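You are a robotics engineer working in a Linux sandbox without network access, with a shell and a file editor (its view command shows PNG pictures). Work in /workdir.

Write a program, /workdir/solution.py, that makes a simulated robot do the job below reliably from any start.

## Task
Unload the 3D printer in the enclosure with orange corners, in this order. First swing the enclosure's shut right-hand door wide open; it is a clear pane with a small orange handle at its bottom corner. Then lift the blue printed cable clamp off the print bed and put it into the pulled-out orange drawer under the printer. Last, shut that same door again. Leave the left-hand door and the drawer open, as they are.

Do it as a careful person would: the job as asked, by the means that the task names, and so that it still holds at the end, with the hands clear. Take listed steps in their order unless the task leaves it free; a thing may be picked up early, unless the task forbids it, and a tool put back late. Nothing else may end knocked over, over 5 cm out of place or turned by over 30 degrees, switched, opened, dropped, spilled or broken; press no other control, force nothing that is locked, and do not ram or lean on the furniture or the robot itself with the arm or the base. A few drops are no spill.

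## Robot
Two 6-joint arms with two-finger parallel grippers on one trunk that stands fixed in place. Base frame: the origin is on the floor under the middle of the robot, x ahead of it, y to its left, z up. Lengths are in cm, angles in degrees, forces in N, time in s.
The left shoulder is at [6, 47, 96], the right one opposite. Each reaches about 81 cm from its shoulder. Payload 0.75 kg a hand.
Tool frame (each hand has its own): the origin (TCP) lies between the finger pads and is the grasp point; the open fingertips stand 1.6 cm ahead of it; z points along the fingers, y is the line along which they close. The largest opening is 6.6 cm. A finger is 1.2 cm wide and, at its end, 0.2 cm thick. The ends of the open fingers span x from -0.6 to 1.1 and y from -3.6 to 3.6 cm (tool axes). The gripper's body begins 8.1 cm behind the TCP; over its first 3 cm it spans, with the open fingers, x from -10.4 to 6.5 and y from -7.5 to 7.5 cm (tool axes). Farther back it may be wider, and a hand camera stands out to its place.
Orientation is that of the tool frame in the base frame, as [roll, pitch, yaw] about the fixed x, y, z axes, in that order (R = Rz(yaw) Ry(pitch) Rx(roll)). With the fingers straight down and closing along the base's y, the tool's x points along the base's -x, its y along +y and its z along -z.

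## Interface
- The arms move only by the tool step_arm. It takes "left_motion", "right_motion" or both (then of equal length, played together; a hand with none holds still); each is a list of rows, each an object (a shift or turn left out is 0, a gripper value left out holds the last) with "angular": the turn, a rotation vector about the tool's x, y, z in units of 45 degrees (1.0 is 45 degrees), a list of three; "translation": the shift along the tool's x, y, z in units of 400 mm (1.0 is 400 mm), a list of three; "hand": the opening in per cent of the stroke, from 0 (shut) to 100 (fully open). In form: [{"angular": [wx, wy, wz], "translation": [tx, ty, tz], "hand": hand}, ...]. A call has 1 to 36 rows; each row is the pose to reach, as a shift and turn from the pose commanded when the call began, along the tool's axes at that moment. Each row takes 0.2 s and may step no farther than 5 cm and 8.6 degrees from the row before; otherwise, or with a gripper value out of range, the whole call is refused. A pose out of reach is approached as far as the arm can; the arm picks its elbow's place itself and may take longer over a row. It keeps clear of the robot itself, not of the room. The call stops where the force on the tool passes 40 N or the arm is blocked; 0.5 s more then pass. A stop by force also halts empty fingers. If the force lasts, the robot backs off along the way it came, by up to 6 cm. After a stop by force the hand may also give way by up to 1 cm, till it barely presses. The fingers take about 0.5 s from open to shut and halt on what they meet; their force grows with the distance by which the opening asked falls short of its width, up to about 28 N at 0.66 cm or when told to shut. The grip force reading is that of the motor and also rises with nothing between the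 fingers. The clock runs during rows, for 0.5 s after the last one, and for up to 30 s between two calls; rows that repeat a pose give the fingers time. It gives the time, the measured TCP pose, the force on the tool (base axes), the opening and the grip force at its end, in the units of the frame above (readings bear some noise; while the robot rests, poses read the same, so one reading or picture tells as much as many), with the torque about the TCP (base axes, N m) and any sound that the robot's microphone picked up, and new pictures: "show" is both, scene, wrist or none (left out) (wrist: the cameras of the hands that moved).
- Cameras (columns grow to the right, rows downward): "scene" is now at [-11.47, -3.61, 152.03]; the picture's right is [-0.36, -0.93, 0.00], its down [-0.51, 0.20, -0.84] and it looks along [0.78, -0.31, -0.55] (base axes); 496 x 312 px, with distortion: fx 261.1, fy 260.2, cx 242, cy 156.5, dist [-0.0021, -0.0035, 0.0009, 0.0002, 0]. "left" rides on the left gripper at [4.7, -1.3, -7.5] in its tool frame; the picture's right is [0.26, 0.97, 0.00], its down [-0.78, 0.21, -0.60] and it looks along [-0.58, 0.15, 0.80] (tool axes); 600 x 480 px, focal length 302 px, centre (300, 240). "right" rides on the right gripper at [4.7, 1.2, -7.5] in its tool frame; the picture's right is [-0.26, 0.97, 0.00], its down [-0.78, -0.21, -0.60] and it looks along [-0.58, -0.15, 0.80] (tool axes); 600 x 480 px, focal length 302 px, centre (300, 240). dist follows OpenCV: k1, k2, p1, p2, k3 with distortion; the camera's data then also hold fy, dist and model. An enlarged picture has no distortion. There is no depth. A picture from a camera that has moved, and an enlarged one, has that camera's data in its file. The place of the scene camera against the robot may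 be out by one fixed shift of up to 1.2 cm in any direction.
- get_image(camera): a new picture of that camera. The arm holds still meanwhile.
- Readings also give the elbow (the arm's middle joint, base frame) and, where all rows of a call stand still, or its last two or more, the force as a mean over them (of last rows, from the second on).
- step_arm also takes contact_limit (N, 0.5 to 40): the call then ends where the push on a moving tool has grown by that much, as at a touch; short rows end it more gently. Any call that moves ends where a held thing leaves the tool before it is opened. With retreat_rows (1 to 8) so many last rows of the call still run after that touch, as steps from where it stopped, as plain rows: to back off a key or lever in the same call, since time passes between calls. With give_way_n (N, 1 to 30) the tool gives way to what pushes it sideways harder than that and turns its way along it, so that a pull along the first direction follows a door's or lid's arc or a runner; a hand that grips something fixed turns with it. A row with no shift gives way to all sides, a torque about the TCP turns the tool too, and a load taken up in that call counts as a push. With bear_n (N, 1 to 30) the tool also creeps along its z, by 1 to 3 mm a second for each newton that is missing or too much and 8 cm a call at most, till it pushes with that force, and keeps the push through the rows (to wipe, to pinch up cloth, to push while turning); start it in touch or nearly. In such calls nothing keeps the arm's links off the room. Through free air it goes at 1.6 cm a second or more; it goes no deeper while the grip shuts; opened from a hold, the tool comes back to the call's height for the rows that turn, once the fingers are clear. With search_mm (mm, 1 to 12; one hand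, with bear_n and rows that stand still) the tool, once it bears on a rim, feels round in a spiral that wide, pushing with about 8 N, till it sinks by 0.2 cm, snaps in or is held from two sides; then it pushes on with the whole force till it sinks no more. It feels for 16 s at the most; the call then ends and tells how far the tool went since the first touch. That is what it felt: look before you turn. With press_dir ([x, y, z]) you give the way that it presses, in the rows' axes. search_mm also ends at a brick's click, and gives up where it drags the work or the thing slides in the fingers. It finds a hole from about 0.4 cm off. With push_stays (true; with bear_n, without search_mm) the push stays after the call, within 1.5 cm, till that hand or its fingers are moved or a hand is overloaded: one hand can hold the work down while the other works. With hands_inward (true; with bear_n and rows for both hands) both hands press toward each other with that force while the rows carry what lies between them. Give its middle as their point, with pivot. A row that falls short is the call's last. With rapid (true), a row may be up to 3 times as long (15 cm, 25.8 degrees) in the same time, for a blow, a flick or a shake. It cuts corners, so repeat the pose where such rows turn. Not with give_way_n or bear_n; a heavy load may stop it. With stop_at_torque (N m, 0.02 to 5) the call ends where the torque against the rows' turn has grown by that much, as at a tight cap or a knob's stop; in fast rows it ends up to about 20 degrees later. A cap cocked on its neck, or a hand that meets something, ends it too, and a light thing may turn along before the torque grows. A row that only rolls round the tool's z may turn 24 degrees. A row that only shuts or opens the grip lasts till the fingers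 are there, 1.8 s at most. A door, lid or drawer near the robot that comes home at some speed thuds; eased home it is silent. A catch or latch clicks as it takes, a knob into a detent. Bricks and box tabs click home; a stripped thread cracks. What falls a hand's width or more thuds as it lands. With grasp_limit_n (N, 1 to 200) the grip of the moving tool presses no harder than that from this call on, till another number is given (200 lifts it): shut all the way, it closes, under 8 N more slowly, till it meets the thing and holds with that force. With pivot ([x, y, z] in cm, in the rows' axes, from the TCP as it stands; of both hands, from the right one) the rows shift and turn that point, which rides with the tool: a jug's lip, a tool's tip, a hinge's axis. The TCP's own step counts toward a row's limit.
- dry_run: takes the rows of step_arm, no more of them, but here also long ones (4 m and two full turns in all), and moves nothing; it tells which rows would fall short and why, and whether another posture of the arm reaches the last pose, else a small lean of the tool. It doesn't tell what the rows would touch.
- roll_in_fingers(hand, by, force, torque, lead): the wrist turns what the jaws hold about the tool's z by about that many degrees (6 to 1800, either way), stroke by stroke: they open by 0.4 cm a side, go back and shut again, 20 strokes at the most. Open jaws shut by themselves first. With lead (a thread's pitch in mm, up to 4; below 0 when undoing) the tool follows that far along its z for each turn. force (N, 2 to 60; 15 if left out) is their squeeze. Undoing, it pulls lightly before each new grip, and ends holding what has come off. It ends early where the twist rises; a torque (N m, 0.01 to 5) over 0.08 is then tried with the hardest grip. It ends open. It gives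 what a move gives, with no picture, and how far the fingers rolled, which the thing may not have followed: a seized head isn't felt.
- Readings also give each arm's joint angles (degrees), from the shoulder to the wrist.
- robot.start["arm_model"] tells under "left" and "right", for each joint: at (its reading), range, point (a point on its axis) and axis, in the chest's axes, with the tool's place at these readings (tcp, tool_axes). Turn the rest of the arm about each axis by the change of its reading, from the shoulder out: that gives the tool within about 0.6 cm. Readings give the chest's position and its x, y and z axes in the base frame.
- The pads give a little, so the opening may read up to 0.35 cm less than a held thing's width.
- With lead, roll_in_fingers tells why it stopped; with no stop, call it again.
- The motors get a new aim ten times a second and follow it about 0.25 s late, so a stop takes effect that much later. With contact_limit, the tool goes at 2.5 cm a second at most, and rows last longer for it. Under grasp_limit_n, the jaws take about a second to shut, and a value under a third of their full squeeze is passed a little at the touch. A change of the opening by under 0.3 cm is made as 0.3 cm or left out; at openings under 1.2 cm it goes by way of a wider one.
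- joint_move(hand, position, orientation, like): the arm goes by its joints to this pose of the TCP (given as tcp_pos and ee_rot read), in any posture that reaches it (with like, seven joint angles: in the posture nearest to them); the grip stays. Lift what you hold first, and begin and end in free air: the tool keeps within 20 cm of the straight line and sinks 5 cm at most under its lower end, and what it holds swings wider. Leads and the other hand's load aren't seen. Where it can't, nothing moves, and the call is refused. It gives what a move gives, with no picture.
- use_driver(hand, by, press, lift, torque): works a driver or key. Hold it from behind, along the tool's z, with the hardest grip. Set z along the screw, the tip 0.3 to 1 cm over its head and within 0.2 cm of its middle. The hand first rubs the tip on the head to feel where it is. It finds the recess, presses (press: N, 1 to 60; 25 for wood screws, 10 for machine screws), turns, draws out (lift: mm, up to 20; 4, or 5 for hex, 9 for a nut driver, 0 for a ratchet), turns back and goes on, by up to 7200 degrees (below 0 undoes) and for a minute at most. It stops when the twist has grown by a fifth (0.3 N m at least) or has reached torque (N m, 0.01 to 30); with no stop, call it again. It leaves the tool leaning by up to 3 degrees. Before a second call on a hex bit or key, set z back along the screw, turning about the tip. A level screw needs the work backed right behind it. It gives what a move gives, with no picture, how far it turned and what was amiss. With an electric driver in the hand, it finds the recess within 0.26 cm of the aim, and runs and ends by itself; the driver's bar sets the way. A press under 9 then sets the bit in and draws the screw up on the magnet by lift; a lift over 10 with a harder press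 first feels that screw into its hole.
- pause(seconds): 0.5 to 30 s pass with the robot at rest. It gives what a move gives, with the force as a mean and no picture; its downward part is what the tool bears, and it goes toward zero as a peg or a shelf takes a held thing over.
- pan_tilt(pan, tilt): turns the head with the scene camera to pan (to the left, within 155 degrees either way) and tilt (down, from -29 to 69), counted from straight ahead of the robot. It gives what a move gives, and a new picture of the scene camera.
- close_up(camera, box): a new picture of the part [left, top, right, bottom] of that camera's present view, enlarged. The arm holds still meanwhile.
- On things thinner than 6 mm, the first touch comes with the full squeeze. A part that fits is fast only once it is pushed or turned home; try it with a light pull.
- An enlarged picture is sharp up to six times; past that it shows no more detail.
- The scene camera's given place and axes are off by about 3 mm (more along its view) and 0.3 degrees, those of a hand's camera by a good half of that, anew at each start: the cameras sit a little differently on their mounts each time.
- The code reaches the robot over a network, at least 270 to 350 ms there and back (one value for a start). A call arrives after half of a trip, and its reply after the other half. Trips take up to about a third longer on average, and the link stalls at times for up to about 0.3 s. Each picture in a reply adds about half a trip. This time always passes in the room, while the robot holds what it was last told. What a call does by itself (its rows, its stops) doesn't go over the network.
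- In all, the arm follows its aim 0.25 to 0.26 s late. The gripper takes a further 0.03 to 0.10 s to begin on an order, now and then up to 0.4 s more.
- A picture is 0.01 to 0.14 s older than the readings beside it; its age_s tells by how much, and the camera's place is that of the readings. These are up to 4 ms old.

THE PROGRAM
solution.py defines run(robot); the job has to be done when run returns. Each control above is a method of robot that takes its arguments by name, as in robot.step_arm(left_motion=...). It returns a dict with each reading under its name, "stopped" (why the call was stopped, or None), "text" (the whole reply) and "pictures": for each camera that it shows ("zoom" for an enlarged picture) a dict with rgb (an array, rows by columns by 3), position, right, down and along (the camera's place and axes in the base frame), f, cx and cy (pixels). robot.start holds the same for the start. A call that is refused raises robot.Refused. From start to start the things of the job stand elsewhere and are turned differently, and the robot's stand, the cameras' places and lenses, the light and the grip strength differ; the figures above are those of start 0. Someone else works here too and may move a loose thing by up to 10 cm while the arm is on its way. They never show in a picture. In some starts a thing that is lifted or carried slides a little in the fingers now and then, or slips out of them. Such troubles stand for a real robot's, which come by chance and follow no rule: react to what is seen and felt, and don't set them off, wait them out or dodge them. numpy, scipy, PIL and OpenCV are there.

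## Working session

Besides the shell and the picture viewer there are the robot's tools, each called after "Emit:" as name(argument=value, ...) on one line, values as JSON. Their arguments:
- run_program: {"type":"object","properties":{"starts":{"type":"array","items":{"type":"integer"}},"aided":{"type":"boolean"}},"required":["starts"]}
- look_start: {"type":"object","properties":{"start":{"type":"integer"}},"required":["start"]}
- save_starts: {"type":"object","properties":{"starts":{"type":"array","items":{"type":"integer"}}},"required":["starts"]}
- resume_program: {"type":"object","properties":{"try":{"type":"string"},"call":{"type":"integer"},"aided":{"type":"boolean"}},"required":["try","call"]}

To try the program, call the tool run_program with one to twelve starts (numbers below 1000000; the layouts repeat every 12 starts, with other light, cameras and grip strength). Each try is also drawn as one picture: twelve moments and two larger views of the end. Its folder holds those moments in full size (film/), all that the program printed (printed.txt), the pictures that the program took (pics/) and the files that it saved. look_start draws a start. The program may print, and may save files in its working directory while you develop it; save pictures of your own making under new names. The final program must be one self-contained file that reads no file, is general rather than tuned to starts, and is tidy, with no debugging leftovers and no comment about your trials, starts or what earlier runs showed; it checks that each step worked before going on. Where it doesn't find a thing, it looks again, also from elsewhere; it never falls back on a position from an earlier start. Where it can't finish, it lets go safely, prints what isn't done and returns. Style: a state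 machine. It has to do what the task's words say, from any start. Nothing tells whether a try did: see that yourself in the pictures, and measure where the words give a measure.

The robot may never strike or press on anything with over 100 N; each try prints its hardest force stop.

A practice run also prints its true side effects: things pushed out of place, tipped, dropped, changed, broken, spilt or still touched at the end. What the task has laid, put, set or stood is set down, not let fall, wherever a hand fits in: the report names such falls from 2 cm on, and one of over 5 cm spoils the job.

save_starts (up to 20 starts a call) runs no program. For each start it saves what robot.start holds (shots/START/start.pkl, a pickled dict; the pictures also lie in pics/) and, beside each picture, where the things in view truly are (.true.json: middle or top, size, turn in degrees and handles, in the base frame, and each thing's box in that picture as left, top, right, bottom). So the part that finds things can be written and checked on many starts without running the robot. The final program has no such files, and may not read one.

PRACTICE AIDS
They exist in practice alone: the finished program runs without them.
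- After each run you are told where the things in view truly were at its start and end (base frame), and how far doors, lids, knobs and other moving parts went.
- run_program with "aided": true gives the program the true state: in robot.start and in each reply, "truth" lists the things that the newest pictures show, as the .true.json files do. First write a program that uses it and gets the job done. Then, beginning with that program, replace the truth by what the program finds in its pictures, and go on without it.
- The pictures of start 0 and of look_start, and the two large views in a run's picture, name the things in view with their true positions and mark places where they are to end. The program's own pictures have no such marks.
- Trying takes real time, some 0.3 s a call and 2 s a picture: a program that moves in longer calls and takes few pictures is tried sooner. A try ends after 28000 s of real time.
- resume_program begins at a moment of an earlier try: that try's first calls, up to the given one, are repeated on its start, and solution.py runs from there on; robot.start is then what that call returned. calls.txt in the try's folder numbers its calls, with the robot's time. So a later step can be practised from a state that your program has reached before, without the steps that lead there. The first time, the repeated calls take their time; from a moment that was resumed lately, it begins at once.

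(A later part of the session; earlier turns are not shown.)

```bash
cd /workdir/dev; ls; wc -l p*.py; cat p6.py
```

```text
ba.pkl
build.sh
c1.py
c2.py
c3.py
c4.py
c5.py
c6.py
c7.py
d1.py
d2.py
d3.py
d4.py
dbg.py
e1.py
e2.py
e3.py
e4.py
e5.py
e6.py
e7.py
ed.py
f1.py
fits.pkl
force.py
g0.py
g1.py
g2.py
g3.py
g4.py
g5.py
g6.py
grips.py
lib.py
mk.sh
model.py
old_p1.py
old_p5.py
p1.py
p2.py
p3.py
p4.py
p5.py
p6.py
sheet.py
show.py
sol.py
sol_old.py
t1.py
t10.py
t11.py
t12.py
t13.py
t14.py
t15.py
t16.py
t17.py
t2.py
t3.py
t4.py
t5.py
t6.py
t7.py
t8.py
t9.py
v1.py
v2.py
v3.py
v4.py
vis.py
  290 p1.py
  409 p2.py
  303 p3.py
  302 p4.py
  120 p5.py
  281 p6.py
 1705 total


# -------------------------------------------------------------------------------------- the job

HANDOVER, WIDE_OPEN = 60.0, 128.0                       # angles of the door
HANDLE_WIDTHS, CLAMP_WIDTHS = (0.35, 2.2), (1.2, 4.4)   # what the gripper reads when it holds them


class State(enum.Enum):
    SURVEY = enum.auto()
    CHOOSE_STEP = enum.auto()
    PULL_DOOR = enum.auto()
    WIDEN_DOOR = enum.auto()
    FIND_CLAMP = enum.auto()
    PICK_CLAMP = enum.auto()
    RAKE_CLAMP = enum.auto()
    STOW_CLAMP = enum.auto()
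    SWING_BACK = enum.auto()
    PRESS_HOME = enum.auto()
    RECOVER = enum.auto()
    GIVE_UP = enum.auto()
    DONE = enum.auto()


class Job:
    """The state machine. Each state is a method that does its step and gives the next state."""

    MOST_VISITS = {State.SURVEY: 3, State.PULL_DOOR: 5, State.WIDEN_DOOR: 4, State.FIND_CLAMP: 10,
                   State.PICK_CLAMP: 9, State.RAKE_CLAMP: 4, State.STOW_CLAMP: 6,
                   State.SWING_BACK: 4, State.PRESS_HOME: 5, State.RECOVER: 14}

    def __init__(self, robot):
        self.robot, self.station, self.room = robot, None, None
        self.visits, self.setbacks = collections.Counter(), collections.Counter()
        self.opened = self.stowed = self.holding = False
        self.clamp = self.grasp = self.placement = None

    def step(self, state):
        self.visits[state] += 1
        if self.visits[state] > self.MOST_VISITS.get(state, np.inf):
            return State.GIVE_UP
        for arm in self.station.arms if self.station else []:
            arm.doubt = 0.15 * max(self.setbacks[state] - 1, 0)
        try:
            return getattr(self, state.name.lower())()
        except (Setback, self.robot.Refused) as trouble:
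            self.setbacks[state] += 1
            print(f"Setback in {state.name}: {trouble}")
            return State.RECOVER if self.station else State.SURVEY

    def survey(self):
        self.station = Station(self.robot)
        self.room = self.station.room
        return State.CHOOSE_STEP

    def choose_step(self):
        door = self.room.door
        if self.stowed:
            if door > 0:
                return State.SWING_BACK if door > HANDOVER + 15 else State.PRESS_HOME
            self.station.rest()
            print("Done: the clamp is in the drawer and the door is shut.")
            return State.DONE
        if door < (WIDE_OPEN - 8 if self.visits[State.WIDEN_DOOR] < 2 else 100):
            return State.PULL_DOOR if door < HANDOVER - 15 else State.WIDEN_DOOR
        self.opened = True
        return State.FIND_CLAMP

    # The door

    def approach_door(self, hold, end, opening):
        """Plan a swing, and bring the hand to where it stands off the door."""
        swing = best_swing(self.station.arms, hold, self.room.door, end)
        arm = self.station.employ(swing.arm)
        arm.grip(opening)
        arm.go(arm.reach(*swing.pose(self.room.door, 1.0)))
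        return arm, swing

    def swing_door(self, swing, end, pace):
        arm, start = swing.arm, self.room.door
        arc = arm.reach(*swing.pose(np.linspace(start, end, int(abs(end - start) / 3) + 2)[1:]))
        try:
            arm.follow([arm.q, *arc], pace, touching=True)
        finally:
            self.room.door = swing.hold.angle(*arm.pose(arm.q))

    def leave_door(self, swing):
        swing.arm.grip(swing.hold.opening)
        swing.arm.glide(*swing.pose(self.room.door, 1.0), pace=1.5, within=0.8)

    def pull_door(self):
        """Pinch the handle, draw the door out of its catch and swing it half open."""
        station, room = self.station, self.room
        arm, swing = self.approach_door(PINCH, HANDOVER, 4.0)
        for away, opening in ((0.4, 4.0), (0.0, 2.6)):
            view = station.sight()
            if room.door > 0:
                room.door = refine_door(view, room.door, station.scenery())
            elif not station.sighted:
                raise Setback("the hand's camera does not make out the handle")
            arm.grip(opening)
            arm.glide(*swing.pose(room.door, away), touching=away == 0)
        arm.grip(0)
        if not arm.holds(HANDLE_WIDTHS):
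            raise Setback("the fingers have missed the handle")
        if room.door < 3:
            self.undo_catch(arm)
        self.swing_door(swing, HANDOVER, 1.2)
        if not arm.holds(HANDLE_WIDTHS):
            raise Setback("the handle has slipped out of the fingers")
        self.leave_door(swing)
        station.measure_door()
        return State.CHOOSE_STEP

    def undo_catch(self, arm):
        """Pull harder and harder until the door gives."""
        start = PINCH.angle(*arm.pose(arm.q))
        for force in np.arange(6, 36, 2.5):
            arm.bear(arm.q, -force)
            gained = PINCH.angle(*arm.pose(arm.q)) - start
            if gained > 2.6:
                self.room.door += gained
                return
        raise Setback("the door's catch does not give")

    def lead_door(self, end):
        """Take the pane's free edge loosely between the fingers and walk it round."""
        arm, swing = self.approach_door(CAGE, end, FULL_OPENING)
        arm.glide(*swing.pose(self.room.door), pace=1.5, within=0.8)
        arm.grip(2.8)
        self.swing_door(swing, end, 2.0)
        self.leave_door(swing)

    def widen_door(self):
        self.lead_door(WIDE_OPEN)
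        self.station.rest()
        self.station.measure_door()
        return State.CHOOSE_STEP

    def swing_back(self):
        self.lead_door(HANDOVER - 5)
        self.station.measure_door()
        return State.CHOOSE_STEP

    def press_home(self):
        """Push the door to with the fingertips, then press harder and harder until it clicks."""
        arm, swing = self.approach_door(PUSH, 0.0, 0.0)
        arm.glide(*swing.pose(self.room.door, 0.3), pace=1.5, within=0.8)
        if self.room.door > 10:
            self.swing_door(swing, 8.0, 2.0)
        clicks, home = arm.clicks, arm.reach(*swing.pose(0.0))
        self.swing_door(swing, 1.0, 0.5)
        for force in range(4, 35, 3):
            if arm.clicks > clicks:
                break
            arm.bear(home, force)
        self.room.door = 0.0
        self.leave_door(swing)
        self.station.rest()
        self.station.measure_door()
        return State.CHOOSE_STEP

    # The clamp

    def find_clamp(self):
        self.room.clamp_balls = NO_BALLS
        self.station.rest()
        self.clamp = self.station.find_clamp()
        self.stowed = self.clamp[2] < DRAWER_FLOOR_Z + 2
        if self.stowed:
            return State.CHOOSE_STEP
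        self.room.clamp_balls = clamp_balls(self.clamp)
        self.station.measure_drawer()
        return State.PICK_CLAMP

    def spot_clamp(self):
        """Correct the clamp's pose by the camera of the hand that is close to it."""
        view = self.station.sight()
        seen = refine_clamp(view, self.clamp, (0.6, 0.6, 0.6, 0.1, 0.1, 3), search=True)
        if clamp_overlap(view, seen) < 0.5 or np.linalg.norm((seen - self.clamp)[:3]) > 1.8:
            raise Setback("the clamp is no longer where it was")
        self.clamp = seen

    def pick_clamp(self):
        grasp = best_plan(Grasp(arm, self.clamp) for arm in self.station.arms)
        if not np.isfinite(grasp.score):
            return State.RAKE_CLAMP
        self.grasp, self.placement = grasp, Placement(grasp)
        arm = self.station.employ(grasp.arm)
        arm.grip(grasp.opening)
        arm.go(arm.reach(*grasp.pose(self.clamp, 1.0)))
        for away in (0.45, 0.0):
            self.spot_clamp()
            arm.glide(*grasp.pose(self.clamp, away), touching=away == 0)
        arm.grip(0)
        if not arm.holds(CLAMP_WIDTHS):
            raise Setback("the fingers have missed the clamp")
        self.holding, arm.load, self.room.clamp_balls = True, grasp.load(), NO_BALLS
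        arm.glide(*grasp.pose(self.clamp, 1.0), within=0.8)
        return State.STOW_CLAMP

    def rake_clamp(self):
        """Draw a clamp that lies too far in for any grasp closer, along the bed."""
        rake = best_plan(Rake(arm, self.clamp) for arm in self.station.arms)
        if not np.isfinite(rake.score):
            raise Setback("neither hand can get at the clamp")
        arm = self.station.employ(rake.arm)
        arm.grip(0)
        arm.go(arm.reach(*rake.pose(self.clamp, 0, 2.5)))
        self.spot_clamp()
        arm.glide(*rake.pose(self.clamp, 0, 1.2))
        for drawn in (0, 1):
            arm.glide(*rake.pose(self.clamp, drawn, -2.0), pace=0.7, touching=True)
        arm.glide(*rake.pose(self.clamp, 1, 3.0), within=0.8)
        return State.FIND_CLAMP

    def check_grip(self):
        if not self.station.arm.holds(CLAMP_WIDTHS):
            raise Setback("the clamp has slipped out of the fingers")

    def stow_clamp(self):
        """Carry the clamp over the drawer, lower it on to the floor and let go."""
        arm, placement = self.station.arm, self.placement
        self.check_grip()
        arm.go(arm.reach(*placement.pose(1, 6.5)))
        self.check_grip()
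        self.station.sight()
        arm.glide(*placement.pose(1, 6.5))
        arm.glide(*placement.pose(1, 1.0))
        self.check_grip()
        arc = [arm.reach(*placement.pose(tilted)) for tilted in np.linspace(1, 0, 5)]
        arm.follow([arm.q, *arc], 0.6, touching=True)
        self.let_go(arm.width + 1.0)
        arm.glide(*placement.pose(0, 6.5), within=0.8)
        return State.FIND_CLAMP

    def let_go(self, opening):
        self.station.arm.grip(opening)
        self.holding, self.station.arm.load = False, NO_BALLS

    # Trouble

    def back_off(self):
        """Open the fingers a little and draw them back out of whatever they are at."""
        arm = self.station.arm
        self.let_go(min(max(arm.opening, arm.width + 1.5), FULL_OPENING))
        if arm.clearance(arm.q[None], arm.opening)[0] < 1.5:
            tcp, rot = arm.pose(arm.q)
            arm.glide(tcp - 4 * rot[:, 2] + UP, rot, touching=True)

    def recover(self):
        if self.holding and self.station.arm.holds(CLAMP_WIDTHS):
            return State.STOW_CLAMP
        self.back_off()
        self.station.measure_door()
        if self.station.rest():
            self.station.measure_door()
        return State.CHOOSE_STEP

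    def give_up(self):
        """Set down what is held, take the hand clear and say what is left undone."""
        if self.station:
            for action in (self.put_back, self.back_off, self.station.rest):
                with contextlib.suppress(Setback, self.robot.Refused):
                    action()
        steps = (("opening the door wide", self.opened), ("stowing the clamp", self.stowed),
                 ("shutting the door", False))
        print("Not done:", ", ".join(step for step, done in steps if not done))
        return State.DONE

    def put_back(self):
        if self.holding:
            arm = self.station.arm
            arm.go(arm.reach(*self.grasp.pose(self.clamp, 1.0)))
            arm.glide(*self.grasp.pose(self.clamp), touching=True)


def run(robot):
    job, state = Job(robot), State.SURVEY
    while state is not State.DONE:
        state = job.step(state)
```

```bash
cd /workdir/dev; cat p3.py
```

```text
# ------------------------------------------------------------------------------------ planning

class Setback(Exception):
    """A step has not worked."""


def travel(a, b):
    """Roughly how far the hand moves between two postures."""
    return np.linalg.norm((b - a) * JOINT_LEVERS, axis=-1)


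def densify(path, step=1.0):
    """The same joint path, with a posture at least every so many cm of travel."""
    pieces = [np.linspace(a, b, int(travel(a, b) / step) + 2)[1:] for a, b in zip(path, path[1:])]
    return np.concatenate([[path[0]], *pieces])


class Router:
    """Finds a joint path through free air by growing a random tree from each end."""

    def __init__(self, arm, start, goal, opening, margin):
        self.arm, self.opening, self.margin = arm, opening, margin
        self.ends = np.array([start, goal])
        self.end_gaps = arm.clearance(self.ends, opening)
        self.random = arm.random

    def free_part(self, a, b):
        """The postures from a toward b up to the first tight one, and whether b is reached."""
        q = densify([a, b], 1.5)
        near_ends = self.end_gaps - 0.2 + 0.12 * travel(q[:, None], self.ends)
        free = self.arm.clearance(q, self.opening) >= np.minimum(self.margin, near_ends.min(1))
        return (q, True) if free.all() else (q[:free.argmin()], False)

    def grow(self, tree, target):
        nearest = travel(np.array([branch[-1] for branch in tree]), target).argmin()
        part, whole = self.free_part(tree[nearest][-1], target)
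        for posture in [*part[5:-1:5], *part[-1:]] if whole or len(part) > 1 else []:
            tree.append([*tree[nearest], posture])
        return whole

    def search(self, rounds=400):
        if self.free_part(*self.ends)[1]:
            return list(self.ends)
        trees = [[[end]] for end in self.ends]
        for count in range(rounds):
            spread = vec(30, 40, 40, 40, 40, 40) * min(0.3 + count / 100, 1.5)
            target = self.random.uniform(np.maximum(self.ends.min(0) - spread, self.arm.low),
                                         np.minimum(self.ends.max(0) + spread, self.arm.high))
            grown, other = trees[count % 2], trees[1 - count % 2]
            self.grow(grown, target)
            if self.grow(other, grown[-1][-1]):
                return self.shorten(trees[0][-1] + trees[1][-1][-2::-1])
        return None

    def shorten(self, path):
        for _ in range(60):
            steps = np.sort(self.random.uniform(0, len(path) - 1, 2))
            i, j = steps.astype(int)
            a, b = (path[k] + (path[k + 1] - path[k]) * (s - k) for k, s in zip((i, j), steps))
            if i < j and self.free_part(a, b)[1]:
                path = [*path[:i + 1], a, b, *path[j + 1:]]
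        return path


def route(arm, start, goal, opening):
    """A joint path between two postures that keeps as well clear of things as it can."""
    for margin in (3.2, 2.2, 1.4):
        path = Router(arm, start, goal, opening, margin).search()
        if path is not None:
            return path
    raise Setback("there is no free way for the arm")


def smoothness(q):
    """A penalty for paths (along the first axis) on which a joint has to whirl."""
    jump = np.abs(np.diff(q, axis=0)).max((0, -1))
    return np.nan_to_num(np.maximum(jump - 15, 0) / 10, nan=np.inf)


class Hold:
    """A way of working the door.

    Its settings are the hand's slant to the door, its dip, its roll and its height.
    """

    def __init__(self, point, facing, contact, opening, retreat, slants, dips, rolls, heights):
        self.point, self.facing, self.contact = point, facing, contact
        self.opening, self.retreat = opening, retreat
        first, last, *rest = grid(slants, slants, dips, rolls, heights)
        self.choices = np.array([[first, *rest], [last, *rest]]).transpose(2, 0, 1)

    def pose(self, angle, setting, away=0.0):
        """The tool's pose with the door at this angle; away is 1 where it stands off."""
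        slant, dip, roll, height = np.moveaxis(setting, -1, 0)
        rot, door = aim(angle + self.facing + slant, dip, roll), turn(2, angle)
        point = self.point + np.multiply.outer(height, vec(0, 0, 1))
        point = point + np.multiply.outer(away, self.retreat)
        return apply(door, point) - apply(rot, self.contact), rot

    def angle(self, tcp, rot):
        """The door's angle when the tool works it from this pose."""
        x, y, _ = tcp + rot @ self.contact
        return np.degrees(np.arctan2(-x, y) - np.arctan2(-self.point[0], self.point[1]))


PINCH = Hold(vec(-2.15, 20.9, 0), 0, vec(0.25, 0, 0.7), 3.2, vec(-4.5, 0, 1.0),
             range(-30, 31, 10), (14, 18, 22), (-90, 90), (0.74,))
CAGE = Hold(vec(0, 20.4, 0), -90, vec(0, 0, 0), FULL_OPENING, vec(0, 6.0, 0),
            range(-45, 46, 9), (5, 15, 27, 40), (0, 180), (6, 10, 15))
PUSH = Hold(vec(-0.1, 19.0, 0), 0, vec(0.25, 0, FINGERTIP), 0.0, vec(-4.0, 0, 0),
            range(-45, 46, 15), (15, 27, 40), (-90, 0, 90), (4, 8))


class Swing:
    """The best settings of a hold for turning the door from one angle to another."""

    def __init__(self, arm, hold, start, end):
        self.arm, self.hold, self.start, self.end = arm, hold, start, end
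        count = int(abs(end - start) / 10) + 2
        share = np.r_[0, np.linspace(0, 1, count), 1][:, None]
        away = np.r_[1, np.zeros(count), 1][:, None]
        angles = start + (end - start) * share
        first, last = hold.choices.transpose(1, 0, 2)
        q = arm.solve(*hold.pose(angles, first + (last - first) * share[..., None], away))
        scores = arm.waver(-smoothness(q) - 0.008 * (np.abs(first[:, 0]) + np.abs(last[:, 0])))
        if hold is PINCH:
            scores -= 0.02 * np.abs(last - first)[:, 0]
        usable = np.isfinite(scores)
        gaps = arm.clearance(q[:, usable], hold.opening, angles, working=True).min(0)
        bend = q[:, usable, 4].min(0)
        scores[usable] += np.minimum(gaps, 2.5) + np.minimum(bend - 30, 0) / 20
        self.score, self.settings = scores.max(), hold.choices[scores.argmax()]

    def pose(self, angle, away=0.0):
        share = np.clip((angle - self.start) / (self.end - self.start), 0, 1)
        first, last = self.settings
        return self.hold.pose(angle, first + np.multiply.outer(share, last - first), away)


def best_plan(plans):
    return max(plans, key=lambda plan: plan.score)


def best_swing(arms, hold, start, end):
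    swing = best_plan(Swing(arm, hold, start, end) for arm in arms)
    if swing.score < -1.5:
        raise Setback("no arm can follow the door")
    return swing


CLAMP_BALLS = np.array([(x, 0, 0.9, 1.3) for x in (-2.3, -0.8, 0.8, 2.3)])
CLAMP_HALF_LENGTH = 3.47
GRASP_POINT = vec(-2.2, 0, 0)   # the clamp is taken by the ribbed end that is nearer to the hand
RELEASE_OPENING = 3.6
UP = vec(0, 0, 1)


def clamp_balls(pose):
    """Balls round the clamp at each of these poses."""
    centres = pose[..., None, :3] + CLAMP_BALLS[:, :3] @ turn(2, -pose[..., 3])
    return np.concatenate([centres, 0 * centres[..., :1] + CLAMP_BALLS[:, 3:]], -1)


def clamp_hold(pose, skew, dip):
    """The tool's pose with its fingertips beside the clamp's end, just off what it stands on."""
    rot = aim(pose[..., 3] + skew, dip)
    tcp = pose[..., :3] + apply(turn(2, pose[..., 3]), GRASP_POINT) - apply(rot, vec(0.3, 0, 0.8))
    tcp -= 0.7 * np.sin(np.radians(skew))[..., None] * rot[..., 1]
    tcp[..., 2] = pose[..., 2] + 0.25 - FINGERTIP * rot[..., 2, 2] + 1.1 * np.abs(rot[..., 2, 0])
    return tcp, rot


def stretch_penalty(q):
    return np.nan_to_num(np.maximum(40 - q[..., 2], 0) / 25 + np.maximum(30 - q[..., 4], 0) / 20)


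class Grasp:
    """An arm's best way to take the clamp. Askew, the closing fingers turn it into line."""

    def __init__(self, arm, clamp):
        flip, skew, dip = grid((0, 180), range(-48, 49, 4), range(20, 81, 2))
        tcp, rot = clamp_hold(clamp + np.outer(flip, vec(0, 0, 0, 1)), skew, dip)
        q = arm.solve(np.array([tcp, self.above(tcp, rot)]), rot)
        gaps = arm.clearance(q, 5.5, working=True).min(0)
        scores = arm.waver(np.minimum(gaps, 1.8) - np.abs(skew) / 35 - np.abs(dip - 56) / 40
                           - stretch_penalty(q[0]))
        scores[gaps < 0.3] = -np.inf
        best = scores.argmax()
        self.arm, self.score, self.gap = arm, scores[best], gaps[best]
        self.flip, self.skew, self.dip = flip[best], skew[best], dip[best]
        self.opening = min(5.0 + abs(self.skew) / 15, FULL_OPENING)

    @staticmethod
    def above(tcp, rot):
        return tcp - 2.5 * rot[..., 2] + 3.0 * UP

    def pose(self, clamp, away=0.0):
        """The tool's pose with the clamp at this pose; away is 1 where it stands off."""
        tcp, rot = clamp_hold(clamp + vec(0, 0, 0, self.flip), self.skew, self.dip)
        return tcp + away * (self.above(tcp, rot) - tcp), rot

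    def load(self):
        """Balls round the clamp once it is held, in the tool's frame."""
        tcp, rot = clamp_hold(np.zeros(4), 0.0, self.dip)
        return np.c_[(CLAMP_BALLS[:, :3] - tcp) @ rot, CLAMP_BALLS[:, 3]]


class Rake:
    """An arm's best way to draw the clamp along the bed, with shut fingertips on one of its ends.

    The clamp trails the fingers, so it comes closer and turns to point at the arm.
    """

    def __init__(self, arm, clamp):
        end, heading, dip, roll = grid((-2.4, 2.4), range(-70, 71, 5), range(10, 51, 2),
                                       (-30, -15, 0, 15, 30))
        self.arm, self.end, self.rot = arm, end, aim(heading, dip, roll)
        homeward = (arm.room.from_base(arm.shoulder) - clamp[:3]) * vec(1, 1, 0)
        goal = clamp[:3] + 8.5 * homeward / np.linalg.norm(homeward)
        self.goal = np.clip(goal, (7, 10, BED_Z), (26, 29, BED_Z))
        way = [self.pose(clamp, 0, 2.5), self.pose(clamp, 0), self.pose(clamp, 1)]
        q = np.array([arm.solve(*pose) for pose in way])
        gaps = arm.clearance(q, 0.0, working=True).min(0)
        scores = arm.waver(np.minimum(gaps, 1.8) + (dip - abs(roll)) / 60 - stretch_penalty(q[0]))
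        scores[gaps < 0.3] = -np.inf
        best = scores.argmax()
        self.score, self.end, self.rot = scores[best], end[best], self.rot[best]

    def pose(self, clamp, drawn, lift=0.0):
        """The tool's pose at this share of the stroke."""
        start = clamp[:3] + np.multiply.outer(self.end, turn(2, clamp[3])[:, 0])
        tip = start + np.multiply.outer(drawn, self.goal - start) + (1.4 + lift) * UP
        return tip - apply(self.rot, vec(1.1, 0, FINGERTIP)), self.rot


class Placement:
    """The best free spot in the drawer for the clamp, once it is held by this grasp.

    Where the hand has to be steeper there, the clamp's free end lands first and it tips level.
    """

    def __init__(self, grasp):
        arm, room, held_dip = grasp.arm, grasp.arm.room, grasp.dip
        x, y, yaw = grid(np.arange(room.drawer_front + 2, -1.5, 0.75),
                         np.arange(DRAWER_Y[0] + 2, DRAWER_Y[1] - 1.9, 0.75), range(-120, 121, 8))
        spots = np.c_[x, y, 0 * x + DRAWER_FLOOR_Z, yaw]
        centres = clamp_balls(spots)[..., :3]
        tall = room.drawer_contents[room.drawer_contents[:, 3] > 0.6]
        gap = np.minimum(box_distance(centres, room.drawer_walls()), ball_distance(centres, tall))
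        gap = np.minimum(gap, 0.5 - centres[..., 0]).min(1) - 1.3
        unevenness = 0.3 * np.clip(room.drawer_front + 4 - centres[..., 0].min(1), 0, 1)
        for ball in room.drawer_contents:
            overlap = np.clip(2.0 - ball_distance(centres, ball[None]).min(1), 0, 1)
            unevenness = np.maximum(unevenness, overlap * (ball[2] + ball[3] - DRAWER_FLOOR_Z))
        merit = 1.5 * np.minimum(gap, 1.2) - unevenness
        spot, dip = grid(np.flatnonzero(gap > 0.3), range(28, 81, 4))
        spots, merit = spots[spot.astype(int)], merit[spot.astype(int)]
        self.spot, self.dip, self.tilt = spots, dip, np.maximum(dip - held_dip, 0)
        way = [self.pose(0), self.pose(0, 3), self.pose(0, 6.5), self.pose(1), self.pose(1, 6.5)]
        q = np.array([arm.solve(*pose) for pose in way])
        scores = arm.waver(merit - np.abs(dip - held_dip) / 30 - stretch_penalty(q).max(0))
        scores[np.isnan(q).any((0, 2))] = -np.inf
        gaps = np.full(len(scores), np.inf)
        for postures in q:
            alive = np.isfinite(scores) & (gaps > 0.3)
            gaps[alive] = np.minimum(
                gaps[alive], arm.clearance(postures[alive], RELEASE_OPENING, working=True))
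        scores = np.where(gaps > 0.3, scores + 1.5 * np.minimum(gaps, 1.5), -np.inf)
        if not np.isfinite(scores).any():
            raise Setback("the hand cannot get to a free spot in the drawer")
        best = scores.argmax()
        self.gap, self.score = gaps[best], scores[best]
        self.spot, self.dip, self.tilt = spots[best], dip[best], self.tilt[best]

    def pose(self, tilted, lift=0.0):
        """The tool's pose with the clamp at this share of its tilt, about its free end."""
        tcp, rot = clamp_hold(self.spot, 0 * self.dip, self.dip)
        lever = GRASP_POINT + vec(-CLAMP_HALF_LENGTH, 0, 0.9)
        swing = turn(1, tilted * self.tilt) @ lever - lever
        return tcp + apply(turn(2, self.spot[..., 3]), swing) + (lift + 0.15) * UP, rot


def viewpoints(arm, target, height):
    """Postures in front of the enclosure that show a point to the hand's camera, the best first."""
    x, y, heading, dip = grid((-14, -11, -8), range(8, 36, 4), range(-60, 61, 10), (30, 45, 60, 75))
    tcp, rot = np.c_[x, y, 0 * x + height], aim(heading, dip)
    q = arm.solve(tcp, rot)
    line = apply(rot.transpose(0, 2, 1), target - tcp) - CAMERA_BALL[:3] * vec(1, 0, 1)
    astray = np.degrees(np.arccos(line @ vec(-0.34, 0, 0.94) / np.linalg.norm(line, axis=1)))
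    gaps = arm.clearance(q, FULL_OPENING)
    scores = np.minimum(gaps, 3.5) - astray / 20 - np.abs(heading) / 60 - np.abs(q[:, 3]) / 90
    return [q[k] for k in np.argsort(-np.nan_to_num(scores, nan=-np.inf))[:24:8] if gaps[k] > 1.5]


def folded_posture(arm):
    """A posture that is out of the way of the door, of the other arm and of the head's view."""
    waist, shoulder, roll = grid(range(-60, 61, 10), (-55, -45, -35), (-90, -45, 0, 45, 90))
    q = np.c_[waist, shoulder, 70 - shoulder, 0 * roll, 0 * roll + 100, roll]
    gaps = np.min([arm.clearance(q, FULL_OPENING, door) for door in range(0, 131, 10)], axis=0)
    return q[(np.minimum(gaps, 3.5) - 0.01 * np.abs(waist) - 0.002 * np.abs(roll)
              - 0.005 * np.abs(shoulder + 45)).argmax()]
```

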